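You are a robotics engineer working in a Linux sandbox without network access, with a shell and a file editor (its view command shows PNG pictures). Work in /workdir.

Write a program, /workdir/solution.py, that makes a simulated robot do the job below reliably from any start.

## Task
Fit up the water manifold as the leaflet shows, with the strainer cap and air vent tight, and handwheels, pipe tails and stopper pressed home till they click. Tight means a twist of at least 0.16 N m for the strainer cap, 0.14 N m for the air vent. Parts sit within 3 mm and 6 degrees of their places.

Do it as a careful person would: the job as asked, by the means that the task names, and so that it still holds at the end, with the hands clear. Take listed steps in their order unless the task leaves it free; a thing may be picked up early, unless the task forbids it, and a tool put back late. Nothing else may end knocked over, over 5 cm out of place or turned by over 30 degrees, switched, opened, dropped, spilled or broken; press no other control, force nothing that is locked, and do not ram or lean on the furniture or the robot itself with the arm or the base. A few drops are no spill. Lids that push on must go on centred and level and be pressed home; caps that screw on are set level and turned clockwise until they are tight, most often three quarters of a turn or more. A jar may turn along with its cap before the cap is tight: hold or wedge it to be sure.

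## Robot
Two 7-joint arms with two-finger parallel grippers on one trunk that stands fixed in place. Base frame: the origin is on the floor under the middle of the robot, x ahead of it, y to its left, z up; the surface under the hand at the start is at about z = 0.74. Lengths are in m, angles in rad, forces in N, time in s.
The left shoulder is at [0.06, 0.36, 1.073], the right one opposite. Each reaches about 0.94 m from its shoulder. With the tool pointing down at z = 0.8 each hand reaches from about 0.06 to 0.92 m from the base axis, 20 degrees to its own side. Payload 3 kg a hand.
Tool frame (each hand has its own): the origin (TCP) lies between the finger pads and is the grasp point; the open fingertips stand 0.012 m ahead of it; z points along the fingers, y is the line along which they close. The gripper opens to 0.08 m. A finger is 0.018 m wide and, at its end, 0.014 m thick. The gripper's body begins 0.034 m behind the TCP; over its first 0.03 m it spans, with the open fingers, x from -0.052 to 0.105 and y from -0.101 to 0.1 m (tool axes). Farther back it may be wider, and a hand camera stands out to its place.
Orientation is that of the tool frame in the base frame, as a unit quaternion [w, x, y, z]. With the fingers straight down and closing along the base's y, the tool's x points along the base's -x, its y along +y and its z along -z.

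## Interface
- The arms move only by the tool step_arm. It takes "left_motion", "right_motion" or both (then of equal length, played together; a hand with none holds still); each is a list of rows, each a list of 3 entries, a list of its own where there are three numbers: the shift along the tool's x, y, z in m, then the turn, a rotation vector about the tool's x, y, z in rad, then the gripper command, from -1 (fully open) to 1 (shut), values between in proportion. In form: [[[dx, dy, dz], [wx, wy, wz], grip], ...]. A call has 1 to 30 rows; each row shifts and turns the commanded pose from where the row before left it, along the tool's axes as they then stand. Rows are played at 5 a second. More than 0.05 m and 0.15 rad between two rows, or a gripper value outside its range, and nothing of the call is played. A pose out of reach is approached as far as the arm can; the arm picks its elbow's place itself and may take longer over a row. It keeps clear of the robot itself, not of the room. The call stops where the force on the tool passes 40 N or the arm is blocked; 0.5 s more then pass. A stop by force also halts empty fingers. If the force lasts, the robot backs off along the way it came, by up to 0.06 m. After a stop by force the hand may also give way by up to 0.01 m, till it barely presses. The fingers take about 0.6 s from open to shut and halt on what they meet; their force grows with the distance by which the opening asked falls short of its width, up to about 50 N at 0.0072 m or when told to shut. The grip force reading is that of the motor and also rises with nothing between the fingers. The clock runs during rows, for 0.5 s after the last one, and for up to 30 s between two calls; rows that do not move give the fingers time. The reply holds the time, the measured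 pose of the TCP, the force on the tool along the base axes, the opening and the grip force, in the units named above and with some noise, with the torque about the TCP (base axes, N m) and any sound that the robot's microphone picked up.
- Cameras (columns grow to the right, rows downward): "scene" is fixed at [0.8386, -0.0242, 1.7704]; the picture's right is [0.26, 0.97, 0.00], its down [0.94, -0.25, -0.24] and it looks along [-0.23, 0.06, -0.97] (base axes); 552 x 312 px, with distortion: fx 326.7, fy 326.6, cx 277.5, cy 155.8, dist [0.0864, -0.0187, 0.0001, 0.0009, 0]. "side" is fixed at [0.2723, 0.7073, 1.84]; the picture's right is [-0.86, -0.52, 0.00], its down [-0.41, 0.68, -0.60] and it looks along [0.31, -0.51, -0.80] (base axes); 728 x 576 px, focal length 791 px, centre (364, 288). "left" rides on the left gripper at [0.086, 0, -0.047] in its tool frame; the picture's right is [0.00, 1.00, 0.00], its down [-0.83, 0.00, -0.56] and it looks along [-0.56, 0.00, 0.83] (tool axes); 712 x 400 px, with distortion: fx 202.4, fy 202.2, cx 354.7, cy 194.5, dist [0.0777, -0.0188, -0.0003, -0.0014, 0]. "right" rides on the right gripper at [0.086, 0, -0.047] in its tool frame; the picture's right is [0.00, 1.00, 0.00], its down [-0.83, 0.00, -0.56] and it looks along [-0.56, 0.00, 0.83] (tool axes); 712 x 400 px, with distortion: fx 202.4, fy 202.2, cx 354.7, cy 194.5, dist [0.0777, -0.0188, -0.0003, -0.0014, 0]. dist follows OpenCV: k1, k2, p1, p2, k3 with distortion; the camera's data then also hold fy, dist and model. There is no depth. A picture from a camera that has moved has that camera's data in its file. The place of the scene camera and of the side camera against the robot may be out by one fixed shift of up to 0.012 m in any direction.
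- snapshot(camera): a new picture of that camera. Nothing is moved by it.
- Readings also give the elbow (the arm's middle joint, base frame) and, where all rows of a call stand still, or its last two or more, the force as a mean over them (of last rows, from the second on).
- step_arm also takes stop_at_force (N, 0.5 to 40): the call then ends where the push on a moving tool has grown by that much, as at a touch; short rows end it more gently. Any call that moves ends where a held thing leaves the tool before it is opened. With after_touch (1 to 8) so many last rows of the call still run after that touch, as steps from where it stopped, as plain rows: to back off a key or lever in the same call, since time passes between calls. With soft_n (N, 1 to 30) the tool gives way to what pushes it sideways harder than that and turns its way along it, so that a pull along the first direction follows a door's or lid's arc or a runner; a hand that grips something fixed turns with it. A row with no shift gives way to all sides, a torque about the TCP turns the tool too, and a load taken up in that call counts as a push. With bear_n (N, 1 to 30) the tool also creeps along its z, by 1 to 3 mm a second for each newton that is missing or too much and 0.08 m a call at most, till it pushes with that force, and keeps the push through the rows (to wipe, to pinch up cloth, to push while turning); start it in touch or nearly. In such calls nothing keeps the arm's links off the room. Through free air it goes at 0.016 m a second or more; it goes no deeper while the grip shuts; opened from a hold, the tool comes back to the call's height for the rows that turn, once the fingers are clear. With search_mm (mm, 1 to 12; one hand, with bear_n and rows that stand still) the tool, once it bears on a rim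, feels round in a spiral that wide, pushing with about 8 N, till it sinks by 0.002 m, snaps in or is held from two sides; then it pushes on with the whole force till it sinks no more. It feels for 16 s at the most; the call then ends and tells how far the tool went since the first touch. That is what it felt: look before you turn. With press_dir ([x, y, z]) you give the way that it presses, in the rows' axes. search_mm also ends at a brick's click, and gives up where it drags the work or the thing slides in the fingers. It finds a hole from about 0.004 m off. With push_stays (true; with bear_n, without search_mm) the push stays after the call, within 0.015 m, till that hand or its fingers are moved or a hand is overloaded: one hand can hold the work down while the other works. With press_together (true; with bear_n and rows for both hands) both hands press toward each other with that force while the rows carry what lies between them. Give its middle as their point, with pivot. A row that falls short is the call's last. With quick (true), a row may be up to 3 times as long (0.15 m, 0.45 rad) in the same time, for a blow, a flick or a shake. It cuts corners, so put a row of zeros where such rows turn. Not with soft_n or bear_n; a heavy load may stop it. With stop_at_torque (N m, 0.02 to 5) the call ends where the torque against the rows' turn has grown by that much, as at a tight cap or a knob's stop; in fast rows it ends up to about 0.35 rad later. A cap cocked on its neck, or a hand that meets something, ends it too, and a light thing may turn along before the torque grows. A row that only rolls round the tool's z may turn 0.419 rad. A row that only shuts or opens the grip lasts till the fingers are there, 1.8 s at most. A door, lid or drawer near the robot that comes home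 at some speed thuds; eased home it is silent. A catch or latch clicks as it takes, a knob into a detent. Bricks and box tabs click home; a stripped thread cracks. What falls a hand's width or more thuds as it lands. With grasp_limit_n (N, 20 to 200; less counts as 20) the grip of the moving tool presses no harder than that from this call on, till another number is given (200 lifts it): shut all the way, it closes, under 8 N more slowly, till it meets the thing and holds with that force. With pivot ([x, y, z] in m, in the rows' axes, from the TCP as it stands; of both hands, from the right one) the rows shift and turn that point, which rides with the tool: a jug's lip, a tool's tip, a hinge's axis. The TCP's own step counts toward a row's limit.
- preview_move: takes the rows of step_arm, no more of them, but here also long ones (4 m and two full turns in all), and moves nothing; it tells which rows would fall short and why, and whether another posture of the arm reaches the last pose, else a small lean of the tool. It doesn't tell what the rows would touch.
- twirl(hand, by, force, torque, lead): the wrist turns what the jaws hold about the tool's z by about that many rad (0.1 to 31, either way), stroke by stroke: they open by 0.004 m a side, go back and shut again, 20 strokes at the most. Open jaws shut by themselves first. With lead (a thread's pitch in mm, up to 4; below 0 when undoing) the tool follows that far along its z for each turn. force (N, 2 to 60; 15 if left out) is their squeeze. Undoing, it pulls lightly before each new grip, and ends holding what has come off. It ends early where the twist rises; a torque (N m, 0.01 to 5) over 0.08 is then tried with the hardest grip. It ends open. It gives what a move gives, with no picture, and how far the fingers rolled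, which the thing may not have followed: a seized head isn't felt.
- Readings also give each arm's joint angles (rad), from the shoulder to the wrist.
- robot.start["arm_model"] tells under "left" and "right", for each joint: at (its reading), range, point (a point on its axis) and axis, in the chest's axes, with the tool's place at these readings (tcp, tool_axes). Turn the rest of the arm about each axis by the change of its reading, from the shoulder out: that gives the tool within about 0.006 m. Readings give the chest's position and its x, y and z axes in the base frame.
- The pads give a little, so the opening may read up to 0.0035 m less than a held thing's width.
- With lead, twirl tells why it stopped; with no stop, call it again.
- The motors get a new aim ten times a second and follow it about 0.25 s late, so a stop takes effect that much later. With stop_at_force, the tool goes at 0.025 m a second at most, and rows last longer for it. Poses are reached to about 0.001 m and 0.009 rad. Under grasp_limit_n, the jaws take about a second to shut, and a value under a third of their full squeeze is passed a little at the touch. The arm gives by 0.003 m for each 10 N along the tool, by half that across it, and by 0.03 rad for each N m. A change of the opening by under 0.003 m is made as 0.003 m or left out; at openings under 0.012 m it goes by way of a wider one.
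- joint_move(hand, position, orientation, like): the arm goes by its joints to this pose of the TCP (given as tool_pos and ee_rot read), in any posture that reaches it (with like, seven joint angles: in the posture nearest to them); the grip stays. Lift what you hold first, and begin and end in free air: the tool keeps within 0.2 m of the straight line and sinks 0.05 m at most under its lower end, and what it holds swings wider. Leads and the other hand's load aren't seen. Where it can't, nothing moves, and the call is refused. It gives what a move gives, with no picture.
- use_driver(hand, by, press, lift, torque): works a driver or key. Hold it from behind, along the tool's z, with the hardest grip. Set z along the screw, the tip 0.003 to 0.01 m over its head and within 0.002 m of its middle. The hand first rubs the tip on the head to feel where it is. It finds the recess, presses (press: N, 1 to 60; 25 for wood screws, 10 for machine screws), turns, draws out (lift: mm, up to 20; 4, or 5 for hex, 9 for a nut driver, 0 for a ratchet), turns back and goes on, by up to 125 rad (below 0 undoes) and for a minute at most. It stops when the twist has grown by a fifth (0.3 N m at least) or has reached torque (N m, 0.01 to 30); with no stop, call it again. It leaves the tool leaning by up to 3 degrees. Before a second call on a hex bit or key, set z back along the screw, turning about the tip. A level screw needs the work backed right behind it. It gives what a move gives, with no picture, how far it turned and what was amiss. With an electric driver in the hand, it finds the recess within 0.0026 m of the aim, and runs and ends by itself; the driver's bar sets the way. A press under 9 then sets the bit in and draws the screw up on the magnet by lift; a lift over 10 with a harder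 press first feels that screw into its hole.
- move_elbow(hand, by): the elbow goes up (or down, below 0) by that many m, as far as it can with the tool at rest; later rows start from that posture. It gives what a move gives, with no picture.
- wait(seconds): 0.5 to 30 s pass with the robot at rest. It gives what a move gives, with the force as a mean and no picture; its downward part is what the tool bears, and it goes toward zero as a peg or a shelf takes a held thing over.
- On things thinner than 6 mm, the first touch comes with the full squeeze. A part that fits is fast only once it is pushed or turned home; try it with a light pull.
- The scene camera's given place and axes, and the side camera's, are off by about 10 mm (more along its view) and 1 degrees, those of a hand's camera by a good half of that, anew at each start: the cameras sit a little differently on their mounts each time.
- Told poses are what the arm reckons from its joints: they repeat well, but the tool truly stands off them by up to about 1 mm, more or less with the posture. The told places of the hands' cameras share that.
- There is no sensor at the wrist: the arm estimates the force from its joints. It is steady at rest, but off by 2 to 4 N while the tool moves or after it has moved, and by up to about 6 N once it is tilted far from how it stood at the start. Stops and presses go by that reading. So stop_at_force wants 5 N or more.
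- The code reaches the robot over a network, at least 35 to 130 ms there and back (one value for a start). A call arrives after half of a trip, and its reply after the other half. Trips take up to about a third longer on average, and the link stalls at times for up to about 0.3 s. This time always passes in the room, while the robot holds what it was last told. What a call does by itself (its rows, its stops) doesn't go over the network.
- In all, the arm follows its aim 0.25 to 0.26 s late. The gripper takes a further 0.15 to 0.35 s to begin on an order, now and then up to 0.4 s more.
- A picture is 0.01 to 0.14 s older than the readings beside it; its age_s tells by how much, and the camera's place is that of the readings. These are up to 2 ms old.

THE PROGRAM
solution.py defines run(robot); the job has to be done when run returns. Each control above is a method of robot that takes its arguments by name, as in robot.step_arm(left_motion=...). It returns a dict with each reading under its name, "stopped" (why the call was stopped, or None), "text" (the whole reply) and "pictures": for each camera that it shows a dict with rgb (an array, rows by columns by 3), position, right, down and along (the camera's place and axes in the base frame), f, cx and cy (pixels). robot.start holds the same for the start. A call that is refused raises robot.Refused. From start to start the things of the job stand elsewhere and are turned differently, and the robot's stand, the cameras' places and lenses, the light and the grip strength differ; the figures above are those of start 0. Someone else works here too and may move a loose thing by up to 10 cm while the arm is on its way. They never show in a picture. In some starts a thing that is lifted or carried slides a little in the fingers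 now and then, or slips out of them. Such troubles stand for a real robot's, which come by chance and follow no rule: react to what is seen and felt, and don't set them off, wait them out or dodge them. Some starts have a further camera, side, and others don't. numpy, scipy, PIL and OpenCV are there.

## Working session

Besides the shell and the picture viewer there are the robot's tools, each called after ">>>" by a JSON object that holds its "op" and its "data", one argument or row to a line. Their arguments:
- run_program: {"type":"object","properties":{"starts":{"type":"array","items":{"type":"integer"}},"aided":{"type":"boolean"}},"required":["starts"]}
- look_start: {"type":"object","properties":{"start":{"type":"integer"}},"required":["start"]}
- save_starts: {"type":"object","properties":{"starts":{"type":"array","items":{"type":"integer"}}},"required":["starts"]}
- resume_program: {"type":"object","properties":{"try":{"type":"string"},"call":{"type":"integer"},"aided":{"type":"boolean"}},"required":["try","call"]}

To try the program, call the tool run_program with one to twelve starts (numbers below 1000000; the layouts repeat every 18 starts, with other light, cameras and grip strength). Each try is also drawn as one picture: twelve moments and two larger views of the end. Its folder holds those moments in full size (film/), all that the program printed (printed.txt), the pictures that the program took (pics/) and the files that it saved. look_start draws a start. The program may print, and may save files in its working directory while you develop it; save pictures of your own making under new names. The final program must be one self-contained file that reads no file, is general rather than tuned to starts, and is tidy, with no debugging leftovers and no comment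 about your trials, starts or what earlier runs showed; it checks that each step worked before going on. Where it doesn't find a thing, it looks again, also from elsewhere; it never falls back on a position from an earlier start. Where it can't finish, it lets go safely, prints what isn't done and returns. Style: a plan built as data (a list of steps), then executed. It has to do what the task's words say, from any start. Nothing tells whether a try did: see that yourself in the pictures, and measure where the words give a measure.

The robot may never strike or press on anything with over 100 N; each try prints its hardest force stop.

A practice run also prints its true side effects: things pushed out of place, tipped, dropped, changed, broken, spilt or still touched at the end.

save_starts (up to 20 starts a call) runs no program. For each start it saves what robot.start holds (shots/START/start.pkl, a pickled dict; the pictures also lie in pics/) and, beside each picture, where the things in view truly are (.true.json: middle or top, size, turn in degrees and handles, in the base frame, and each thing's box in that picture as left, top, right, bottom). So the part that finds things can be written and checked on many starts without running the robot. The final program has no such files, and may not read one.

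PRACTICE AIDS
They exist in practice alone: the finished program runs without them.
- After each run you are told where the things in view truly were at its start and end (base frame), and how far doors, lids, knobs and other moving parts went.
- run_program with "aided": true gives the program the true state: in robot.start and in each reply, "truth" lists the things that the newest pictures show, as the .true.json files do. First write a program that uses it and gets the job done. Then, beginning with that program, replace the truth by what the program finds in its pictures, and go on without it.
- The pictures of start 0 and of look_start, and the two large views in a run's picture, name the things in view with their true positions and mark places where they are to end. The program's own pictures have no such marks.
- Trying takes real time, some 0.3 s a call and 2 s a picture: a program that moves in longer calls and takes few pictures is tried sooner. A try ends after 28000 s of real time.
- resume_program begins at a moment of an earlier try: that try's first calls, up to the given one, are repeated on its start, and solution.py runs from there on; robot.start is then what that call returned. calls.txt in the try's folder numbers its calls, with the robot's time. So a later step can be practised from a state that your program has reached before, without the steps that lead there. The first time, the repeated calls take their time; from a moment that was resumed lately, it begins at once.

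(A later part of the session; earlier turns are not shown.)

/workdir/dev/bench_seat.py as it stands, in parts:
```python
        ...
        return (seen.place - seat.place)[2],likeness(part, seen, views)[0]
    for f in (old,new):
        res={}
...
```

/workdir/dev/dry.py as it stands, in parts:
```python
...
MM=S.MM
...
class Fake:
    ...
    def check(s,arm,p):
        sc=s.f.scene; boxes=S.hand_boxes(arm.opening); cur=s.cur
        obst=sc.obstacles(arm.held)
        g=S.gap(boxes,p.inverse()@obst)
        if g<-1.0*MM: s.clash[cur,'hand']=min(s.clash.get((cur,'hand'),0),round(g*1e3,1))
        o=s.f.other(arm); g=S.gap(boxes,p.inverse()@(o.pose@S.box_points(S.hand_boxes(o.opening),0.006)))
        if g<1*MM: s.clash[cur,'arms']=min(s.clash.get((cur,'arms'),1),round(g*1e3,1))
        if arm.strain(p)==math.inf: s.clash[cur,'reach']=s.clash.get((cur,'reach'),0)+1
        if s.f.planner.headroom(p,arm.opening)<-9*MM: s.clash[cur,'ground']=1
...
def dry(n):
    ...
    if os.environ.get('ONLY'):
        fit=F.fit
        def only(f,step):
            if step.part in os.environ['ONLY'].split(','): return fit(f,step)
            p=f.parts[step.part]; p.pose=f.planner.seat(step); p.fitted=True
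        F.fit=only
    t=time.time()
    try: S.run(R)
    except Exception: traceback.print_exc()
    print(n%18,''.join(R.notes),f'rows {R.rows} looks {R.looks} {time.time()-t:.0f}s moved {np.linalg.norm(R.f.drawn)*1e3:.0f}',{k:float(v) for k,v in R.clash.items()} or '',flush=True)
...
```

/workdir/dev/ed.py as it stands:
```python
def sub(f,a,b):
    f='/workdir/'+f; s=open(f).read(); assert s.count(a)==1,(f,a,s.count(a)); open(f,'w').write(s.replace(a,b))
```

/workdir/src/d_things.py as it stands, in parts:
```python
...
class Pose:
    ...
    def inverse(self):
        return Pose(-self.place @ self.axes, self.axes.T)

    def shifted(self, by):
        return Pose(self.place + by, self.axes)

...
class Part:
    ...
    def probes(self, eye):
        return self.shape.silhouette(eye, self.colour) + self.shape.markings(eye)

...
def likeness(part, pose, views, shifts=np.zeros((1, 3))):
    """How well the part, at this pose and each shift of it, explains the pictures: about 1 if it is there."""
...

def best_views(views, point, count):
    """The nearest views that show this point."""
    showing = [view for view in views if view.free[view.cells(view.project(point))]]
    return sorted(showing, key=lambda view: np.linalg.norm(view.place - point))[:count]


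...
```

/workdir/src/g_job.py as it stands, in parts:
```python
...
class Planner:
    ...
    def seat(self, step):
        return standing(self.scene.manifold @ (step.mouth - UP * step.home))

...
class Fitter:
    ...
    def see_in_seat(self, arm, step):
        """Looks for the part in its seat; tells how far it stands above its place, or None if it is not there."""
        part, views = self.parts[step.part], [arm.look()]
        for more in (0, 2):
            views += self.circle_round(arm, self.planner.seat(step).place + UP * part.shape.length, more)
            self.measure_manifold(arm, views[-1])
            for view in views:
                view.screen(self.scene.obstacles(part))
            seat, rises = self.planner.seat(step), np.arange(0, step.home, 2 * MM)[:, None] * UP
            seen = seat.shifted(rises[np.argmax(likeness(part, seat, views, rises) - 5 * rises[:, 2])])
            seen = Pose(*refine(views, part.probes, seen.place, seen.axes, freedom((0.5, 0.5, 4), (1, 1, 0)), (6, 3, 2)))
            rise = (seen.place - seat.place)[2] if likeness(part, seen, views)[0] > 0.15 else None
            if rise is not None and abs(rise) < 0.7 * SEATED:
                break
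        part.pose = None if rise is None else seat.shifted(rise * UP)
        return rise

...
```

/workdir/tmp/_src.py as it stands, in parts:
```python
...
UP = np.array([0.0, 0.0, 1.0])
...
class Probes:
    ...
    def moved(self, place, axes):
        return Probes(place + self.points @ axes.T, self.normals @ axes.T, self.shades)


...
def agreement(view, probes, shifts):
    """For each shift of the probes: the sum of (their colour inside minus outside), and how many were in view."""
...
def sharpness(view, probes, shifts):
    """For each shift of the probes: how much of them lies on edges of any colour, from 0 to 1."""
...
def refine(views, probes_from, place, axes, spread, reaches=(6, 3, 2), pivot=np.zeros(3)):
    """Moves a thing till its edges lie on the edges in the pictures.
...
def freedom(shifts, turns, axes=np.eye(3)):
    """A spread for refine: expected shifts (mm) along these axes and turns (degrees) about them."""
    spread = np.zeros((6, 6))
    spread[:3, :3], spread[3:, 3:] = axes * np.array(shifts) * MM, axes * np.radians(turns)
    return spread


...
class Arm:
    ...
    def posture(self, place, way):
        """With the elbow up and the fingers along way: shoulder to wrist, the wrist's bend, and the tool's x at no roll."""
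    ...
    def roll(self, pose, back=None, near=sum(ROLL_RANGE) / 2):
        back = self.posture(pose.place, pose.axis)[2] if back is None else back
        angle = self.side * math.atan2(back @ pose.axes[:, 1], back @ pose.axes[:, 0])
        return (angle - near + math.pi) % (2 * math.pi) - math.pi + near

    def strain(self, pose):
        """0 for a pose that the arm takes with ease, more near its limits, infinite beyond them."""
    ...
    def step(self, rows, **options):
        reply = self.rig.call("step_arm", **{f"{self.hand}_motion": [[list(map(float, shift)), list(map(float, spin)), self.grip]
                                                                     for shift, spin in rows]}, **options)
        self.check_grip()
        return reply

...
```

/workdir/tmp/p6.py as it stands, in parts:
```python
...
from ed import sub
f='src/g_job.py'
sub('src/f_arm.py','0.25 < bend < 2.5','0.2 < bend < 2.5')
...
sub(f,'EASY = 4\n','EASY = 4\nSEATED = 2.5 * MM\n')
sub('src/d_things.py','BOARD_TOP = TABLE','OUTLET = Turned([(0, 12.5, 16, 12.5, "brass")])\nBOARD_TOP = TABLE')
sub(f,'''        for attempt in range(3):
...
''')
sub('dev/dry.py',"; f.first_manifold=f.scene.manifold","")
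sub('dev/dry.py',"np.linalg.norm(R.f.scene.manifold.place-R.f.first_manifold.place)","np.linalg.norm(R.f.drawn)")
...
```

```bash
cd /workdir/dev && cat > x.py <<'E'
from ed import sub
sub('src/d_things.py','''def best_views(''','''def rise_in_seat(part, seat, sunk, views):
    """How far the part stands above its seat, into which it sinks by so much; None if it is not seen there."""
    rises, scores = np.arange(0, sunk, 2 * MM)[:, None] * UP, 0
    for view in views:
        eye = seat.inverse() @ view.place
        outline, edges = (probes[probes.points[:, 2] > sunk + 4 * MM].moved(seat.place, seat.axes) for probes in (part.probes(eye), part.edges(eye)))
        found, sought = agreement(view, outline, rises)
        scores = scores + found / (sought + 4) + sharpness(view, edges[abs(edges.normals[:, 2]) > 0.15], rises) - 5 * rises[:, 2]
    seen = Pose(*refine(views, part.probes, seat.place + rises[scores.argmax()], seat.axes, freedom((0.5, 0.5, 4), (1, 1, 0))))
    return (seen.place - seat.place)[2] if likeness(part, seen, views)[0] > 0.15 else None


def best_views(''')
sub('src/g_job.py','''            seat, rises = self.planner.seat(step), np.arange(0, step.home, 2 * MM)[:, None] * UP
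            seen = seat.shifted(rises[np.argmax(likeness(part, seat, views, rises) - 5 * rises[:, 2])])
            seen = Pose(*refine(views, part.probes, seen.place, seen.axes, freedom((0.5, 0.5, 4), (1, 1, 0)), (6, 3, 2)))
            rise = (seen.place - seat.place)[2] if likeness(part, seen, views)[0] > 0.15 else None
''','''            rise = rise_in_seat(part, self.planner.seat(step), step.home, views)
''')
sub('src/g_job.py','None if rise is None else seat.shifted(rise * UP)','None if rise is None else self.planner.seat(step).shifted(rise * UP)')
sub('dev/bench_seat.py','for f in (old,new):','def now(part,step,seat,views): return rise_in_seat(part,seat,step.home,views) or -1,1\n    for f in (now,):')
sub('dev/dry.py',"if arm.strain(p)==math.inf: s.clash","l,b,_=arm.posture(p.place,p.axis)\n        if np.linalg.norm(l)>0.719 or b<0.36 or b>2.7 or not -3.55<arm.roll(p,near=s.state[arm.hand+'_joint angles'][6])<2.0: s.clash")
E
python x.py; python bench_seat.py; cat par.sh; (python dry.py 18 19 20 21 22 23 24 25 26 > ../tmp/d1.txt 2>&1 &  python dry.py 27 28 29 30 31 32 33 34 35 > ../tmp/d2.txt 2>&1; wait); cat ../tmp/d1.txt ../tmp/d2.txt | grep -v "is fitted up"
```

```text
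213
now strainer 22 rise [-0.6 -0.1  0.8  2.1  3.3] like 1.0 low seat [ 6.2  6.5  7.8  9.1 10.9] [('19s56', 20, np.float64(2.9)), ('19s59', 16, np.float64(3.3))]
now cap 20 rise [-1.6 -1.6 -1.1 -0.4 -0. ] like 1.0 low seat [5.3 5.4 5.9 6.6 6.9] []
now vent 20 rise [-0.9 -0.4  0.2  0.9  4. ] like 1.0 low seat [ 6.1  6.5  7.3  7.9 10.9] [('19s64', 53, np.float64(4.0))]
now handwheel 76 rise [-1.6 -1.  -0.3  0.4  1. ] like 1.0 low seat [5.3 6.  6.7 7.4 8. ] []
now tail 58 rise [-3.7 -2.5 -0.9  0.8  1.7] like 1.0 low seat [3.3 4.4 6.1 7.9 9. ] [('19s54', 45, np.float64(-3.7)), ('19s63', 77, np.float64(-2.8)), ('20s61', 64, np.float64(-3.2)), ('20s66', 48, np.float64(-2.9)), ('20s73', 61, np.float64(-2.8)), ('20s73', 101, np.float64(-2.7))]
now stopper 17 rise [-1.3 -1.3 -0.4  0.3  0.4] like 1.0 low seat [5.6 5.7 6.6 7.3 7.5] []
export OMP_NUM_THREADS=1 OPENBLAS_NUM_THREADS=1; cd /workdir/dev
python $1 $(seq 18 26) > ../tmp/o1 2>&1 & sleep 1; python $1 $(seq 27 35) > ../tmp/o2 2>&1; wait; cat ../tmp/o1 ../tmp/o2
Traceback (most recent call last):
  File "/workdir/dev/dry.py", line 77, in dry
    try: S.run(R)
         ~~~~~^^^
  File "/workdir/tmp/_src.py", line 1830, in run
    fitter.work_through(steps)
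    ~~~~~~~~~~~~~~~~~~~^^^^^^^
  File "/workdir/tmp/_src.py", line 1796, in work_through
    self.fit(next((step for step in steps if self.planner.within_grasp(self.parts[step.part])), steps[setbacks % len(steps)]))
    ~~~~~~~~^^^^^^^^^^^^^^^^^^^^^^^^^^^^^^^^^^^^^^^^^^^^^^^^^^^^^^^^^^^^^^^^^^^^^^^^^^^^^^^^^^^^^^^^^^^^^^^^^^^^^^^^^^^^^^^^^^
  File "/workdir/dev/dry.py", line 64, in g
    R.cur=(R.step.part,name); return F._o[name](f,*a)
                                     ~~~~~~~~~~^^^^^^
  File "/workdir/tmp/_src.py", line 1772, in fit
    grip = self.insert(self.fetch(step), step) if part.pose else self.regrip(step)
                       ~~~~~~~~~~^^^^^^
  File "/workdir/tmp/_src.py", line 1629, in fetch
    self.alone(arm)
    ~~~~~~~~~~^^^^^
  File "/workdir/tmp/_src.py", line 1469, in alone
    self.park(self.other(arm))
    ~~~~~~~~~^^^^^^^^^^^^^^^^^
  File "/workdir/tmp/_src.py", line 1466, in park
    arm.mend_posture()
    ~~~~~~~~~~~~~~~~^^
  File "/workdir/tmp/_src.py", line 1077, in mend_posture
    self.rig.call("joint_move", hand=self.hand, position=[0.55, self.side * 0.36, 1.08], orientation=[0, 0, 1, 0], like=self.first_posture)
    ~~~~~~~~~~~~~^^^^^^^^^^^^^^^^^^^^^^^^^^^^^^^^^^^^^^^^^^^^^^^^^^^^^^^^^^^^^^^^^^^^^^^^^^^^^^^^^^^^^^^^^^^^^^^^^^^^^^^^^^^^^^^^^^^^^^^^^^
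  File "/workdir/tmp/_src.py", line 1135, in call
    self.reply = getattr(self.robot, control)(**arguments)
                 ~~~~~~~^^^^^^^^^^^^^^^^^^^^^
AttributeError: 'Fake' object has no attribute 'joint_move'
0 |s:L20(5)|sc:Lp rows 157 looks 4 8s moved 0 
Traceback (most recent call last):
  File "/workdir/tmp/_src.py", line 1830, in run
    fitter.work_through(steps)
    ~~~~~~~~~~~~~~~~~~~^^^^^^^
  File "/workdir/tmp/_src.py", line 1796, in work_through
    self.fit(next((step for step in steps if self.planner.within_grasp(self.parts[step.part])), steps[setbacks % len(steps)]))
    ~~~~~~~~^^^^^^^^^^^^^^^^^^^^^^^^^^^^^^^^^^^^^^^^^^^^^^^^^^^^^^^^^^^^^^^^^^^^^^^^^^^^^^^^^^^^^^^^^^^^^^^^^^^^^^^^^^^^^^^^^^
  File "/workdir/dev/dry.py", line 64, in g
    R.cur=(R.step.part,name); return F._o[name](f,*a)
                                     ~~~~~~~~~~^^^^^^
  File "/workdir/tmp/_src.py", line 1772, in fit
    grip = self.insert(self.fetch(step), step) if part.pose else self.regrip(step)
                       ~~~~~~~~~~^^^^^^
  File "/workdir/tmp/_src.py", line 1642, in fetch
    self.put_down(self.hand_over(arm), fitter)
                  ~~~~~~~~~~~~~~^^^^^
  File "/workdir/dev/dry.py", line 64, in g
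    R.cur=(R.step.part,name); return F._o[name](f,*a)
                                     ~~~~~~~~~~^^^^^^
  File "/workdir/tmp/_src.py", line 1615, in hand_over
    self.park(giver)
    ~~~~~~~~~^^^^^^^
  File "/workdir/tmp/_src.py", line 1466, in park
    arm.mend_posture()
    ~~~~~~~~~~~~~~~~^^
  File "/workdir/tmp/_src.py", line 1077, in mend_posture
    self.rig.call("joint_move", hand=self.hand, position=[0.55, self.side * 0.36, 1.08], orientation=[0, 0, 1, 0], like=self.first_posture)
    ~~~~~~~~~~~~~^^^^^^^^^^^^^^^^^^^^^^^^^^^^^^^^^^^^^^^^^^^^^^^^^^^^^^^^^^^^^^^^^^^^^^^^^^^^^^^^^^^^^^^^^^^^^^^^^^^^^^^^^^^^^^^^^^^^^^^^^^
  File "/workdir/tmp/_src.py", line 1135, in call
    self.reply = getattr(self.robot, control)(**arguments)
                 ~~~~~~~^^^^^^^^^^^^^^^^^^^^^
AttributeError: 'Fake' object has no attribute 'joint_move'

During handling of the above exception, another exception occurred:

Traceback (most recent call last):
  File "/workdir/dev/dry.py", line 77, in dry
    try: S.run(R)
         ~~~~~^^^
  File "/workdir/tmp/_src.py", line 1832, in run
    fitter.stand_back()
    ~~~~~~~~~~~~~~~~~^^
  File "/workdir/tmp/_src.py", line 1821, in stand_back
    self.park(arm)
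    ~~~~~~~~~^^^^^
  File "/workdir/tmp/_src.py", line 1466, in park
    arm.mend_posture()
    ~~~~~~~~~~~~~~~~^^
  File "/workdir/tmp/_src.py", line 1077, in mend_posture
    self.rig.call("joint_move", hand=self.hand, position=[0.55, self.side * 0.36, 1.08], orientation=[0, 0, 1, 0], like=self.first_posture)
    ~~~~~~~~~~~~~^^^^^^^^^^^^^^^^^^^^^^^^^^^^^^^^^^^^^^^^^^^^^^^^^^^^^^^^^^^^^^^^^^^^^^^^^^^^^^^^^^^^^^^^^^^^^^^^^^^^^^^^^^^^^^^^^^^^^^^^^^
  File "/workdir/tmp/_src.py", line 1135, in call
    self.reply = getattr(self.robot, control)(**arguments)
                 ~~~~~~~^^^^^^^^^^^^^^^^^^^^^
AttributeError: 'Fake' object has no attribute 'joint_move'
1 |s:L|sc:L|av:Lhp rows 331 looks 7 9s moved 0 
Traceback (most recent call last):
  File "/workdir/tmp/_src.py", line 1830, in run
    fitter.work_through(steps)
    ~~~~~~~~~~~~~~~~~~~^^^^^^^
  File "/workdir/tmp/_src.py", line 1796, in work_through
    self.fit(next((step for step in steps if self.planner.within_grasp(self.parts[step.part])), steps[setbacks % len(steps)]))
    ~~~~~~~~^^^^^^^^^^^^^^^^^^^^^^^^^^^^^^^^^^^^^^^^^^^^^^^^^^^^^^^^^^^^^^^^^^^^^^^^^^^^^^^^^^^^^^^^^^^^^^^^^^^^^^^^^^^^^^^^^^
  File "/workdir/dev/dry.py", line 64, in g
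    R.cur=(R.step.part,name); return F._o[name](f,*a)
                                     ~~~~~~~~~~^^^^^^
  File "/workdir/tmp/_src.py", line 1772, in fit
    grip = self.insert(self.fetch(step), step) if part.pose else self.regrip(step)
                       ~~~~~~~~~~^^^^^^
  File "/workdir/tmp/_src.py", line 1642, in fetch
    self.put_down(self.hand_over(arm), fitter)
                  ~~~~~~~~~~~~~~^^^^^
  File "/workdir/dev/dry.py", line 64, in g
    R.cur=(R.step.part,name); return F._o[name](f,*a)
                                     ~~~~~~~~~~^^^^^^
  File "/workdir/tmp/_src.py", line 1615, in hand_over
    self.park(giver)
    ~~~~~~~~~^^^^^^^
  File "/workdir/tmp/_src.py", line 1466, in park
    arm.mend_posture()
    ~~~~~~~~~~~~~~~~^^
  File "/workdir/tmp/_src.py", line 1077, in mend_posture
    self.rig.call("joint_move", hand=self.hand, position=[0.55, self.side * 0.36, 1.08], orientation=[0, 0, 1, 0], like=self.first_posture)
    ~~~~~~~~~~~~~^^^^^^^^^^^^^^^^^^^^^^^^^^^^^^^^^^^^^^^^^^^^^^^^^^^^^^^^^^^^^^^^^^^^^^^^^^^^^^^^^^^^^^^^^^^^^^^^^^^^^^^^^^^^^^^^^^^^^^^^^^
  File "/workdir/tmp/_src.py", line 1135, in call
    self.reply = getattr(self.robot, control)(**arguments)
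                 ~~~~~~~^^^^^^^^^^^^^^^^^^^^^
AttributeError: 'Fake' object has no attribute 'joint_move'

During handling of the above exception, another exception occurred:

Traceback (most recent call last):
  File "/workdir/dev/dry.py", line 77, in dry
    try: S.run(R)
         ~~~~~^^^
  File "/workdir/tmp/_src.py", line 1832, in run
    fitter.stand_back()
    ~~~~~~~~~~~~~~~~~^^
  File "/workdir/tmp/_src.py", line 1821, in stand_back
    self.park(arm)
    ~~~~~~~~~^^^^^
  File "/workdir/tmp/_src.py", line 1466, in park
    arm.mend_posture()
    ~~~~~~~~~~~~~~~~^^
  File "/workdir/tmp/_src.py", line 1077, in mend_posture
    self.rig.call("joint_move", hand=self.hand, position=[0.55, self.side * 0.36, 1.08], orientation=[0, 0, 1, 0], like=self.first_posture)
    ~~~~~~~~~~~~~^^^^^^^^^^^^^^^^^^^^^^^^^^^^^^^^^^^^^^^^^^^^^^^^^^^^^^^^^^^^^^^^^^^^^^^^^^^^^^^^^^^^^^^^^^^^^^^^^^^^^^^^^^^^^^^^^^^^^^^^^^
  File "/workdir/tmp/_src.py", line 1135, in call
    self.reply = getattr(self.robot, control)(**arguments)
                 ~~~~~~~^^^^^^^^^^^^^^^^^^^^^
AttributeError: 'Fake' object has no attribute 'joint_move'
2 |s:L|sc:L|av:L1hp rows 348 looks 7 10s moved 0 
Traceback (most recent call last):
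  File "/workdir/tmp/_src.py", line 1830, in run
    fitter.work_through(steps)
    ~~~~~~~~~~~~~~~~~~~^^^^^^^
  File "/workdir/tmp/_src.py", line 1796, in work_through
    self.fit(next((step for step in steps if self.planner.within_grasp(self.parts[step.part])), steps[setbacks % len(steps)]))
    ~~~~~~~~^^^^^^^^^^^^^^^^^^^^^^^^^^^^^^^^^^^^^^^^^^^^^^^^^^^^^^^^^^^^^^^^^^^^^^^^^^^^^^^^^^^^^^^^^^^^^^^^^^^^^^^^^^^^^^^^^^
  File "/workdir/dev/dry.py", line 64, in g
    R.cur=(R.step.part,name); return F._o[name](f,*a)
                                     ~~~~~~~~~~^^^^^^
  File "/workdir/tmp/_src.py", line 1772, in fit
    grip = self.insert(self.fetch(step), step) if part.pose else self.regrip(step)
                       ~~~~~~~~~~^^^^^^
  File "/workdir/tmp/_src.py", line 1642, in fetch
    self.put_down(self.hand_over(arm), fitter)
                  ~~~~~~~~~~~~~~^^^^^
  File "/workdir/dev/dry.py", line 64, in g
    R.cur=(R.step.part,name); return F._o[name](f,*a)
                                     ~~~~~~~~~~^^^^^^
  File "/workdir/tmp/_src.py", line 1615, in hand_over
    self.park(giver)
    ~~~~~~~~~^^^^^^^
  File "/workdir/tmp/_src.py", line 1466, in park
    arm.mend_posture()
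    ~~~~~~~~~~~~~~~~^^
  File "/workdir/tmp/_src.py", line 1077, in mend_posture
    self.rig.call("joint_move", hand=self.hand, position=[0.55, self.side * 0.36, 1.08], orientation=[0, 0, 1, 0], like=self.first_posture)
    ~~~~~~~~~~~~~^^^^^^^^^^^^^^^^^^^^^^^^^^^^^^^^^^^^^^^^^^^^^^^^^^^^^^^^^^^^^^^^^^^^^^^^^^^^^^^^^^^^^^^^^^^^^^^^^^^^^^^^^^^^^^^^^^^^^^^^^^
  File "/workdir/tmp/_src.py", line 1135, in call
    self.reply = getattr(self.robot, control)(**arguments)
                 ~~~~~~~^^^^^^^^^^^^^^^^^^^^^
AttributeError: 'Fake' object has no attribute 'joint_move'

During handling of the above exception, another exception occurred:

Traceback (most recent call last):
  File "/workdir/dev/dry.py", line 77, in dry
    try: S.run(R)
         ~~~~~^^^
  File "/workdir/tmp/_src.py", line 1832, in run
    fitter.stand_back()
    ~~~~~~~~~~~~~~~~~^^
  File "/workdir/tmp/_src.py", line 1821, in stand_back
    self.park(arm)
    ~~~~~~~~~^^^^^
  File "/workdir/tmp/_src.py", line 1466, in park
    arm.mend_posture()
    ~~~~~~~~~~~~~~~~^^
  File "/workdir/tmp/_src.py", line 1077, in mend_posture
    self.rig.call("joint_move", hand=self.hand, position=[0.55, self.side * 0.36, 1.08], orientation=[0, 0, 1, 0], like=self.first_posture)
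    ~~~~~~~~~~~~~^^^^^^^^^^^^^^^^^^^^^^^^^^^^^^^^^^^^^^^^^^^^^^^^^^^^^^^^^^^^^^^^^^^^^^^^^^^^^^^^^^^^^^^^^^^^^^^^^^^^^^^^^^^^^^^^^^^^^^^^^^
  File "/workdir/tmp/_src.py", line 1135, in call
    self.reply = getattr(self.robot, control)(**arguments)
                 ~~~~~~~^^^^^^^^^^^^^^^^^^^^^
AttributeError: 'Fake' object has no attribute 'joint_move'
3 |s:L|sc:L|av:Lhp rows 357 looks 7 9s moved 0 
Traceback (most recent call last):
  File "/workdir/tmp/_src.py", line 1830, in run
    fitter.work_through(steps)
    ~~~~~~~~~~~~~~~~~~~^^^^^^^
  File "/workdir/tmp/_src.py", line 1796, in work_through
    self.fit(next((step for step in steps if self.planner.within_grasp(self.parts[step.part])), steps[setbacks % len(steps)]))
    ~~~~~~~~^^^^^^^^^^^^^^^^^^^^^^^^^^^^^^^^^^^^^^^^^^^^^^^^^^^^^^^^^^^^^^^^^^^^^^^^^^^^^^^^^^^^^^^^^^^^^^^^^^^^^^^^^^^^^^^^^^
  File "/workdir/dev/dry.py", line 64, in g
    R.cur=(R.step.part,name); return F._o[name](f,*a)
                                     ~~~~~~~~~~^^^^^^
  File "/workdir/tmp/_src.py", line 1772, in fit
    grip = self.insert(self.fetch(step), step) if part.pose else self.regrip(step)
                       ~~~~~~~~~~^^^^^^
  File "/workdir/tmp/_src.py", line 1642, in fetch
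    self.put_down(self.hand_over(arm), fitter)
                  ~~~~~~~~~~~~~~^^^^^
  File "/workdir/dev/dry.py", line 64, in g
    R.cur=(R.step.part,name); return F._o[name](f,*a)
                                     ~~~~~~~~~~^^^^^^
  File "/workdir/tmp/_src.py", line 1615, in hand_over
    self.park(giver)
    ~~~~~~~~~^^^^^^^
  File "/workdir/tmp/_src.py", line 1466, in park
    arm.mend_posture()
    ~~~~~~~~~~~~~~~~^^
  File "/workdir/tmp/_src.py", line 1077, in mend_posture
    self.rig.call("joint_move", hand=self.hand, position=[0.55, self.side * 0.36, 1.08], orientation=[0, 0, 1, 0], like=self.first_posture)
    ~~~~~~~~~~~~~^^^^^^^^^^^^^^^^^^^^^^^^^^^^^^^^^^^^^^^^^^^^^^^^^^^^^^^^^^^^^^^^^^^^^^^^^^^^^^^^^^^^^^^^^^^^^^^^^^^^^^^^^^^^^^^^^^^^^^^^^^
  File "/workdir/tmp/_src.py", line 1135, in call
    self.reply = getattr(self.robot, control)(**arguments)
                 ~~~~~~~^^^^^^^^^^^^^^^^^^^^^
AttributeError: 'Fake' object has no attribute 'joint_move'

During handling of the above exception, another exception occurred:

Traceback (most recent call last):
  File "/workdir/dev/dry.py", line 77, in dry
    try: S.run(R)
         ~~~~~^^^
  File "/workdir/tmp/_src.py", line 1832, in run
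    fitter.stand_back()
    ~~~~~~~~~~~~~~~~~^^
  File "/workdir/tmp/_src.py", line 1821, in stand_back
    self.park(arm)
    ~~~~~~~~~^^^^^
  File "/workdir/tmp/_src.py", line 1466, in park
    arm.mend_posture()
    ~~~~~~~~~~~~~~~~^^
  File "/workdir/tmp/_src.py", line 1077, in mend_posture
    self.rig.call("joint_move", hand=self.hand, position=[0.55, self.side * 0.36, 1.08], orientation=[0, 0, 1, 0], like=self.first_posture)
    ~~~~~~~~~~~~~^^^^^^^^^^^^^^^^^^^^^^^^^^^^^^^^^^^^^^^^^^^^^^^^^^^^^^^^^^^^^^^^^^^^^^^^^^^^^^^^^^^^^^^^^^^^^^^^^^^^^^^^^^^^^^^^^^^^^^^^^^
  File "/workdir/tmp/_src.py", line 1135, in call
    self.reply = getattr(self.robot, control)(**arguments)
                 ~~~~~~~^^^^^^^^^^^^^^^^^^^^^
AttributeError: 'Fake' object has no attribute 'joint_move'
4 |s:R|sc:R|av:R19(4)hp rows 331 looks 7 9s moved 0 
Traceback (most recent call last):
  File "/workdir/dev/dry.py", line 77, in dry
    try: S.run(R)
         ~~~~~^^^
  File "/workdir/tmp/_src.py", line 1830, in run
    fitter.work_through(steps)
    ~~~~~~~~~~~~~~~~~~~^^^^^^^
  File "/workdir/tmp/_src.py", line 1796, in work_through
    self.fit(next((step for step in steps if self.planner.within_grasp(self.parts[step.part])), steps[setbacks % len(steps)]))
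    ~~~~~~~~^^^^^^^^^^^^^^^^^^^^^^^^^^^^^^^^^^^^^^^^^^^^^^^^^^^^^^^^^^^^^^^^^^^^^^^^^^^^^^^^^^^^^^^^^^^^^^^^^^^^^^^^^^^^^^^^^^
  File "/workdir/dev/dry.py", line 64, in g
    R.cur=(R.step.part,name); return F._o[name](f,*a)
                                     ~~~~~~~~~~^^^^^^
< truncated lines 280-550 >
    self.put_down(self.hand_over(arm), fitter)
                  ~~~~~~~~~~~~~~^^^^^
  File "/workdir/dev/dry.py", line 64, in g
    R.cur=(R.step.part,name); return F._o[name](f,*a)
                                     ~~~~~~~~~~^^^^^^
  File "/workdir/tmp/_src.py", line 1615, in hand_over
    self.park(giver)
    ~~~~~~~~~^^^^^^^
  File "/workdir/tmp/_src.py", line 1466, in park
    arm.mend_posture()
    ~~~~~~~~~~~~~~~~^^
  File "/workdir/tmp/_src.py", line 1077, in mend_posture
    self.rig.call("joint_move", hand=self.hand, position=[0.55, self.side * 0.36, 1.08], orientation=[0, 0, 1, 0], like=self.first_posture)
    ~~~~~~~~~~~~~^^^^^^^^^^^^^^^^^^^^^^^^^^^^^^^^^^^^^^^^^^^^^^^^^^^^^^^^^^^^^^^^^^^^^^^^^^^^^^^^^^^^^^^^^^^^^^^^^^^^^^^^^^^^^^^^^^^^^^^^^^
  File "/workdir/tmp/_src.py", line 1135, in call
    self.reply = getattr(self.robot, control)(**arguments)
                 ~~~~~~~^^^^^^^^^^^^^^^^^^^^^
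AttributeError: 'Fake' object has no attribute 'joint_move'

During handling of the above exception, another exception occurred:

Traceback (most recent call last):
  File "/workdir/dev/dry.py", line 77, in dry
    try: S.run(R)
         ~~~~~^^^
  File "/workdir/tmp/_src.py", line 1832, in run
    fitter.stand_back()
    ~~~~~~~~~~~~~~~~~^^
  File "/workdir/tmp/_src.py", line 1821, in stand_back
    self.park(arm)
    ~~~~~~~~~^^^^^
  File "/workdir/tmp/_src.py", line 1466, in park
    arm.mend_posture()
    ~~~~~~~~~~~~~~~~^^
  File "/workdir/tmp/_src.py", line 1077, in mend_posture
    self.rig.call("joint_move", hand=self.hand, position=[0.55, self.side * 0.36, 1.08], orientation=[0, 0, 1, 0], like=self.first_posture)
    ~~~~~~~~~~~~~^^^^^^^^^^^^^^^^^^^^^^^^^^^^^^^^^^^^^^^^^^^^^^^^^^^^^^^^^^^^^^^^^^^^^^^^^^^^^^^^^^^^^^^^^^^^^^^^^^^^^^^^^^^^^^^^^^^^^^^^^^
  File "/workdir/tmp/_src.py", line 1135, in call
    self.reply = getattr(self.robot, control)(**arguments)
                 ~~~~~~~^^^^^^^^^^^^^^^^^^^^^
AttributeError: 'Fake' object has no attribute 'joint_move'
11 |s:L|sc:L|av:L40(6)pL1hp rows 429 looks 10 11s moved 0 
Traceback (most recent call last):
  File "/workdir/dev/dry.py", line 77, in dry
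    try: S.run(R)
         ~~~~~^^^
  File "/workdir/tmp/_src.py", line 1830, in run
    fitter.work_through(steps)
    ~~~~~~~~~~~~~~~~~~~^^^^^^^
  File "/workdir/tmp/_src.py", line 1796, in work_through
    self.fit(next((step for step in steps if self.planner.within_grasp(self.parts[step.part])), steps[setbacks % len(steps)]))
    ~~~~~~~~^^^^^^^^^^^^^^^^^^^^^^^^^^^^^^^^^^^^^^^^^^^^^^^^^^^^^^^^^^^^^^^^^^^^^^^^^^^^^^^^^^^^^^^^^^^^^^^^^^^^^^^^^^^^^^^^^^
  File "/workdir/dev/dry.py", line 64, in g
    R.cur=(R.step.part,name); return F._o[name](f,*a)
                                     ~~~~~~~~~~^^^^^^
  File "/workdir/tmp/_src.py", line 1772, in fit
    grip = self.insert(self.fetch(step), step) if part.pose else self.regrip(step)
                       ~~~~~~~~~~^^^^^^
  File "/workdir/tmp/_src.py", line 1629, in fetch
    self.alone(arm)
    ~~~~~~~~~~^^^^^
  File "/workdir/tmp/_src.py", line 1469, in alone
    self.park(self.other(arm))
    ~~~~~~~~~^^^^^^^^^^^^^^^^^
  File "/workdir/tmp/_src.py", line 1466, in park
    arm.mend_posture()
    ~~~~~~~~~~~~~~~~^^
  File "/workdir/tmp/_src.py", line 1077, in mend_posture
    self.rig.call("joint_move", hand=self.hand, position=[0.55, self.side * 0.36, 1.08], orientation=[0, 0, 1, 0], like=self.first_posture)
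    ~~~~~~~~~~~~~^^^^^^^^^^^^^^^^^^^^^^^^^^^^^^^^^^^^^^^^^^^^^^^^^^^^^^^^^^^^^^^^^^^^^^^^^^^^^^^^^^^^^^^^^^^^^^^^^^^^^^^^^^^^^^^^^^^^^^^^^^
  File "/workdir/tmp/_src.py", line 1135, in call
    self.reply = getattr(self.robot, control)(**arguments)
                 ~~~~~~~^^^^^^^^^^^^^^^^^^^^^
AttributeError: 'Fake' object has no attribute 'joint_move'
12 |s:Lp rows 74 looks 2 5s moved 0 
Traceback (most recent call last):
  File "/workdir/tmp/_src.py", line 1830, in run
    fitter.work_through(steps)
    ~~~~~~~~~~~~~~~~~~~^^^^^^^
  File "/workdir/tmp/_src.py", line 1796, in work_through
    self.fit(next((step for step in steps if self.planner.within_grasp(self.parts[step.part])), steps[setbacks % len(steps)]))
    ~~~~~~~~^^^^^^^^^^^^^^^^^^^^^^^^^^^^^^^^^^^^^^^^^^^^^^^^^^^^^^^^^^^^^^^^^^^^^^^^^^^^^^^^^^^^^^^^^^^^^^^^^^^^^^^^^^^^^^^^^^
  File "/workdir/dev/dry.py", line 64, in g
    R.cur=(R.step.part,name); return F._o[name](f,*a)
                                     ~~~~~~~~~~^^^^^^
  File "/workdir/tmp/_src.py", line 1772, in fit
    grip = self.insert(self.fetch(step), step) if part.pose else self.regrip(step)
                       ~~~~~~~~~~^^^^^^
  File "/workdir/tmp/_src.py", line 1642, in fetch
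    self.put_down(self.hand_over(arm), fitter)
                  ~~~~~~~~~~~~~~^^^^^
  File "/workdir/dev/dry.py", line 64, in g
    R.cur=(R.step.part,name); return F._o[name](f,*a)
                                     ~~~~~~~~~~^^^^^^
  File "/workdir/tmp/_src.py", line 1615, in hand_over
    self.park(giver)
    ~~~~~~~~~^^^^^^^
  File "/workdir/tmp/_src.py", line 1466, in park
    arm.mend_posture()
    ~~~~~~~~~~~~~~~~^^
  File "/workdir/tmp/_src.py", line 1077, in mend_posture
    self.rig.call("joint_move", hand=self.hand, position=[0.55, self.side * 0.36, 1.08], orientation=[0, 0, 1, 0], like=self.first_posture)
    ~~~~~~~~~~~~~^^^^^^^^^^^^^^^^^^^^^^^^^^^^^^^^^^^^^^^^^^^^^^^^^^^^^^^^^^^^^^^^^^^^^^^^^^^^^^^^^^^^^^^^^^^^^^^^^^^^^^^^^^^^^^^^^^^^^^^^^^
  File "/workdir/tmp/_src.py", line 1135, in call
    self.reply = getattr(self.robot, control)(**arguments)
                 ~~~~~~~^^^^^^^^^^^^^^^^^^^^^
AttributeError: 'Fake' object has no attribute 'joint_move'

During handling of the above exception, another exception occurred:

Traceback (most recent call last):
  File "/workdir/dev/dry.py", line 77, in dry
    try: S.run(R)
         ~~~~~^^^
  File "/workdir/tmp/_src.py", line 1832, in run
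    fitter.stand_back()
    ~~~~~~~~~~~~~~~~~^^
  File "/workdir/tmp/_src.py", line 1821, in stand_back
    self.park(arm)
    ~~~~~~~~~^^^^^
  File "/workdir/tmp/_src.py", line 1466, in park
    arm.mend_posture()
    ~~~~~~~~~~~~~~~~^^
  File "/workdir/tmp/_src.py", line 1077, in mend_posture
    self.rig.call("joint_move", hand=self.hand, position=[0.55, self.side * 0.36, 1.08], orientation=[0, 0, 1, 0], like=self.first_posture)
    ~~~~~~~~~~~~~^^^^^^^^^^^^^^^^^^^^^^^^^^^^^^^^^^^^^^^^^^^^^^^^^^^^^^^^^^^^^^^^^^^^^^^^^^^^^^^^^^^^^^^^^^^^^^^^^^^^^^^^^^^^^^^^^^^^^^^^^^
  File "/workdir/tmp/_src.py", line 1135, in call
    self.reply = getattr(self.robot, control)(**arguments)
                 ~~~~~~~^^^^^^^^^^^^^^^^^^^^^
AttributeError: 'Fake' object has no attribute 'joint_move'
13 |s:L|sc:L|av:L1hp rows 338 looks 7 12s moved 0 
Traceback (most recent call last):
  File "/workdir/tmp/_src.py", line 1830, in run
    fitter.work_through(steps)
    ~~~~~~~~~~~~~~~~~~~^^^^^^^
  File "/workdir/tmp/_src.py", line 1796, in work_through
    self.fit(next((step for step in steps if self.planner.within_grasp(self.parts[step.part])), steps[setbacks % len(steps)]))
    ~~~~~~~~^^^^^^^^^^^^^^^^^^^^^^^^^^^^^^^^^^^^^^^^^^^^^^^^^^^^^^^^^^^^^^^^^^^^^^^^^^^^^^^^^^^^^^^^^^^^^^^^^^^^^^^^^^^^^^^^^^
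  File "/workdir/dev/dry.py", line 64, in g
    R.cur=(R.step.part,name); return F._o[name](f,*a)
                                     ~~~~~~~~~~^^^^^^
  File "/workdir/tmp/_src.py", line 1772, in fit
    grip = self.insert(self.fetch(step), step) if part.pose else self.regrip(step)
                       ~~~~~~~~~~^^^^^^
  File "/workdir/tmp/_src.py", line 1642, in fetch
    self.put_down(self.hand_over(arm), fitter)
                  ~~~~~~~~~~~~~~^^^^^
  File "/workdir/dev/dry.py", line 64, in g
    R.cur=(R.step.part,name); return F._o[name](f,*a)
                                     ~~~~~~~~~~^^^^^^
  File "/workdir/tmp/_src.py", line 1615, in hand_over
    self.park(giver)
    ~~~~~~~~~^^^^^^^
  File "/workdir/tmp/_src.py", line 1466, in park
    arm.mend_posture()
    ~~~~~~~~~~~~~~~~^^
  File "/workdir/tmp/_src.py", line 1077, in mend_posture
    self.rig.call("joint_move", hand=self.hand, position=[0.55, self.side * 0.36, 1.08], orientation=[0, 0, 1, 0], like=self.first_posture)
    ~~~~~~~~~~~~~^^^^^^^^^^^^^^^^^^^^^^^^^^^^^^^^^^^^^^^^^^^^^^^^^^^^^^^^^^^^^^^^^^^^^^^^^^^^^^^^^^^^^^^^^^^^^^^^^^^^^^^^^^^^^^^^^^^^^^^^^^
  File "/workdir/tmp/_src.py", line 1135, in call
    self.reply = getattr(self.robot, control)(**arguments)
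                 ~~~~~~~^^^^^^^^^^^^^^^^^^^^^
AttributeError: 'Fake' object has no attribute 'joint_move'

During handling of the above exception, another exception occurred:

Traceback (most recent call last):
  File "/workdir/dev/dry.py", line 77, in dry
    try: S.run(R)
         ~~~~~^^^
  File "/workdir/tmp/_src.py", line 1832, in run
    fitter.stand_back()
    ~~~~~~~~~~~~~~~~~^^
  File "/workdir/tmp/_src.py", line 1821, in stand_back
    self.park(arm)
    ~~~~~~~~~^^^^^
  File "/workdir/tmp/_src.py", line 1466, in park
    arm.mend_posture()
    ~~~~~~~~~~~~~~~~^^
  File "/workdir/tmp/_src.py", line 1077, in mend_posture
    self.rig.call("joint_move", hand=self.hand, position=[0.55, self.side * 0.36, 1.08], orientation=[0, 0, 1, 0], like=self.first_posture)
    ~~~~~~~~~~~~~^^^^^^^^^^^^^^^^^^^^^^^^^^^^^^^^^^^^^^^^^^^^^^^^^^^^^^^^^^^^^^^^^^^^^^^^^^^^^^^^^^^^^^^^^^^^^^^^^^^^^^^^^^^^^^^^^^^^^^^^^^
  File "/workdir/tmp/_src.py", line 1135, in call
    self.reply = getattr(self.robot, control)(**arguments)
                 ~~~~~~~^^^^^^^^^^^^^^^^^^^^^
AttributeError: 'Fake' object has no attribute 'joint_move'
14 |s:L|sc:L|av:LpLhp rows 449 looks 10 19s moved 0 
Traceback (most recent call last):
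  File "/workdir/dev/dry.py", line 77, in dry
    try: S.run(R)
         ~~~~~^^^
  File "/workdir/tmp/_src.py", line 1830, in run
    fitter.work_through(steps)
    ~~~~~~~~~~~~~~~~~~~^^^^^^^
  File "/workdir/tmp/_src.py", line 1796, in work_through
    self.fit(next((step for step in steps if self.planner.within_grasp(self.parts[step.part])), steps[setbacks % len(steps)]))
    ~~~~~~~~^^^^^^^^^^^^^^^^^^^^^^^^^^^^^^^^^^^^^^^^^^^^^^^^^^^^^^^^^^^^^^^^^^^^^^^^^^^^^^^^^^^^^^^^^^^^^^^^^^^^^^^^^^^^^^^^^^
  File "/workdir/dev/dry.py", line 64, in g
    R.cur=(R.step.part,name); return F._o[name](f,*a)
                                     ~~~~~~~~~~^^^^^^
  File "/workdir/tmp/_src.py", line 1772, in fit
    grip = self.insert(self.fetch(step), step) if part.pose else self.regrip(step)
                       ~~~~~~~~~~^^^^^^
  File "/workdir/tmp/_src.py", line 1629, in fetch
    self.alone(arm)
    ~~~~~~~~~~^^^^^
  File "/workdir/tmp/_src.py", line 1469, in alone
    self.park(self.other(arm))
    ~~~~~~~~~^^^^^^^^^^^^^^^^^
  File "/workdir/tmp/_src.py", line 1466, in park
    arm.mend_posture()
    ~~~~~~~~~~~~~~~~^^
  File "/workdir/tmp/_src.py", line 1077, in mend_posture
    self.rig.call("joint_move", hand=self.hand, position=[0.55, self.side * 0.36, 1.08], orientation=[0, 0, 1, 0], like=self.first_posture)
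    ~~~~~~~~~~~~~^^^^^^^^^^^^^^^^^^^^^^^^^^^^^^^^^^^^^^^^^^^^^^^^^^^^^^^^^^^^^^^^^^^^^^^^^^^^^^^^^^^^^^^^^^^^^^^^^^^^^^^^^^^^^^^^^^^^^^^^^^
  File "/workdir/tmp/_src.py", line 1135, in call
    self.reply = getattr(self.robot, control)(**arguments)
                 ~~~~~~~^^^^^^^^^^^^^^^^^^^^^
AttributeError: 'Fake' object has no attribute 'joint_move'
15 |s:L10|sc:Lp rows 175 looks 4 25s moved 0 
Traceback (most recent call last):
  File "/workdir/dev/dry.py", line 77, in dry
    try: S.run(R)
         ~~~~~^^^
  File "/workdir/tmp/_src.py", line 1830, in run
    fitter.work_through(steps)
    ~~~~~~~~~~~~~~~~~~~^^^^^^^
  File "/workdir/tmp/_src.py", line 1796, in work_through
    self.fit(next((step for step in steps if self.planner.within_grasp(self.parts[step.part])), steps[setbacks % len(steps)]))
    ~~~~~~~~^^^^^^^^^^^^^^^^^^^^^^^^^^^^^^^^^^^^^^^^^^^^^^^^^^^^^^^^^^^^^^^^^^^^^^^^^^^^^^^^^^^^^^^^^^^^^^^^^^^^^^^^^^^^^^^^^^
  File "/workdir/dev/dry.py", line 64, in g
    R.cur=(R.step.part,name); return F._o[name](f,*a)
                                     ~~~~~~~~~~^^^^^^
  File "/workdir/tmp/_src.py", line 1772, in fit
    grip = self.insert(self.fetch(step), step) if part.pose else self.regrip(step)
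                       ~~~~~~~~~~^^^^^^
  File "/workdir/tmp/_src.py", line 1629, in fetch
    self.alone(arm)
    ~~~~~~~~~~^^^^^
  File "/workdir/tmp/_src.py", line 1469, in alone
    self.park(self.other(arm))
    ~~~~~~~~~^^^^^^^^^^^^^^^^^
  File "/workdir/tmp/_src.py", line 1466, in park
    arm.mend_posture()
    ~~~~~~~~~~~~~~~~^^
  File "/workdir/tmp/_src.py", line 1077, in mend_posture
    self.rig.call("joint_move", hand=self.hand, position=[0.55, self.side * 0.36, 1.08], orientation=[0, 0, 1, 0], like=self.first_posture)
    ~~~~~~~~~~~~~^^^^^^^^^^^^^^^^^^^^^^^^^^^^^^^^^^^^^^^^^^^^^^^^^^^^^^^^^^^^^^^^^^^^^^^^^^^^^^^^^^^^^^^^^^^^^^^^^^^^^^^^^^^^^^^^^^^^^^^^^^
  File "/workdir/tmp/_src.py", line 1135, in call
    self.reply = getattr(self.robot, control)(**arguments)
                 ~~~~~~~^^^^^^^^^^^^^^^^^^^^^
AttributeError: 'Fake' object has no attribute 'joint_move'
16 |s:L10|sc:Lp rows 158 looks 4 12s moved 0 
Traceback (most recent call last):
  File "/workdir/dev/dry.py", line 77, in dry
    try: S.run(R)
         ~~~~~^^^
  File "/workdir/tmp/_src.py", line 1830, in run
    fitter.work_through(steps)
    ~~~~~~~~~~~~~~~~~~~^^^^^^^
  File "/workdir/tmp/_src.py", line 1796, in work_through
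    self.fit(next((step for step in steps if self.planner.within_grasp(self.parts[step.part])), steps[setbacks % len(steps)]))
    ~~~~~~~~^^^^^^^^^^^^^^^^^^^^^^^^^^^^^^^^^^^^^^^^^^^^^^^^^^^^^^^^^^^^^^^^^^^^^^^^^^^^^^^^^^^^^^^^^^^^^^^^^^^^^^^^^^^^^^^^^^
  File "/workdir/dev/dry.py", line 64, in g
    R.cur=(R.step.part,name); return F._o[name](f,*a)
                                     ~~~~~~~~~~^^^^^^
  File "/workdir/tmp/_src.py", line 1772, in fit
    grip = self.insert(self.fetch(step), step) if part.pose else self.regrip(step)
                       ~~~~~~~~~~^^^^^^
  File "/workdir/tmp/_src.py", line 1629, in fetch
    self.alone(arm)
    ~~~~~~~~~~^^^^^
  File "/workdir/tmp/_src.py", line 1469, in alone
    self.park(self.other(arm))
    ~~~~~~~~~^^^^^^^^^^^^^^^^^
  File "/workdir/tmp/_src.py", line 1466, in park
    arm.mend_posture()
    ~~~~~~~~~~~~~~~~^^
  File "/workdir/tmp/_src.py", line 1077, in mend_posture
    self.rig.call("joint_move", hand=self.hand, position=[0.55, self.side * 0.36, 1.08], orientation=[0, 0, 1, 0], like=self.first_posture)
    ~~~~~~~~~~~~~^^^^^^^^^^^^^^^^^^^^^^^^^^^^^^^^^^^^^^^^^^^^^^^^^^^^^^^^^^^^^^^^^^^^^^^^^^^^^^^^^^^^^^^^^^^^^^^^^^^^^^^^^^^^^^^^^^^^^^^^^^
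  File "/workdir/tmp/_src.py", line 1135, in call
    self.reply = getattr(self.robot, control)(**arguments)
                 ~~~~~~~^^^^^^^^^^^^^^^^^^^^^
AttributeError: 'Fake' object has no attribute 'joint_move'
17 |s:L20|sc:Lp rows 189 looks 6 19s moved 33 {(('strainer cap', 'draw_near'), 'hand'): -6.2}
```

```bash
cd /workdir/dev && sed -i 's/\[0\]\*6+/[0,0,0,0,0,1]+/g' dry.py moved.py && sed -i 's/except Exception: traceback.print_exc()/except Exception: print(traceback.format_exc()[-400:])/' dry.py && (timeout 570 bash par.sh dry.py | grep -v "is fitted up" | cut -c1-330 | head -40)
```

```text
(no output)
```

```bash
cd /workdir/dev && sleep 120; pgrep -fa dry.py; cat ../tmp/o1 ../tmp/o2 | grep -v "is fitted up" | cut -c1-330 | head -40
```

```text
0 |s:L20(5)|sc:LpR|av:L2hpL|bh:L20|gh:L10|yh:L10|bh:L|bpt:R10|gpt:R19|s:R9hpL10|ypt:R20 rows 1374 looks 30 77s moved 0 
1 |s:L|sc:L|av:LhpR|bh:LhpR|gh:L|yh:L10|bh:R10|bpt:R|gpt:R|s:RpR8hpR|ypt:R1 rows 1448 looks 33 92s moved 0 
2 |s:L|sc:L|av:L1hpR|bh:R|gh:L|yh:L|bh:L|bpt:R|gpt:R|s:R10pR8hpL|ypt:R1 rows 1242 looks 31 92s moved 0 
3 |s:L|sc:L|av:LhpR|bh:L10|gh:L10|yh:L20|bh:L10|bpt:R|gpt:R|ypt:R|s:RpRhpR rows 1343 looks 31 98s moved 0 
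4 |s:R|sc:R|av:R19(4)hpL|bh:R10|gh:L10|yh:L|bh:L|bpt:R6|gpt:R1|ypt:R|s:R10(5)pR2hpL rows 1287 looks 31 95s moved 0 
5 |s:R10|sc:R|av:L4hpL|bh:L20|gh:R|yh:R10|bh:L|bpt:R4|gpt:R1|s:R1hpL|ypt:R rows 1299 looks 28 82s moved 0 
9 |s:L|sc:L|av:L10pLhpR|bh:L|gh:L|yh:L10|bh:L10|bpt:R|gpt:L10|ypt:R|s:R10(5)pR1hpL rows 1387 looks 34 102s moved 0 
10 |s:L|sc:L|av:LpLhpR|bh:R|gh:L|yh:L10|bh:L20|bpt:R|gpt:R|s:RpR8hpL|ypt:R rows 1372 looks 34 95s moved 0 
11 |s:L|sc:L|av:L40(6)pL1hpR|bh:R10|gh:L10|yh:L20|bh:L20|bpt:R1|gpt:R|s:R1hpR|ypt:R rows 1253 looks 31 85s moved 0 
12 |s:LpR|sc:LpR|av:LhpR|bh:L20pLhpR|gh:L10|yh:L10|bh:L|bpt:R|gpt:R|s:R9hpL|ypt:R rows 1691 looks 36 108s moved 0 
13 |s:L|sc:L|av:L1hpR|bh:R10|gh:L|yh:L|bh:L10|bpt:R|gpt:R1|ypt:R1|s:R10pR8hpL rows 1220 looks 31 105s moved 0 
```

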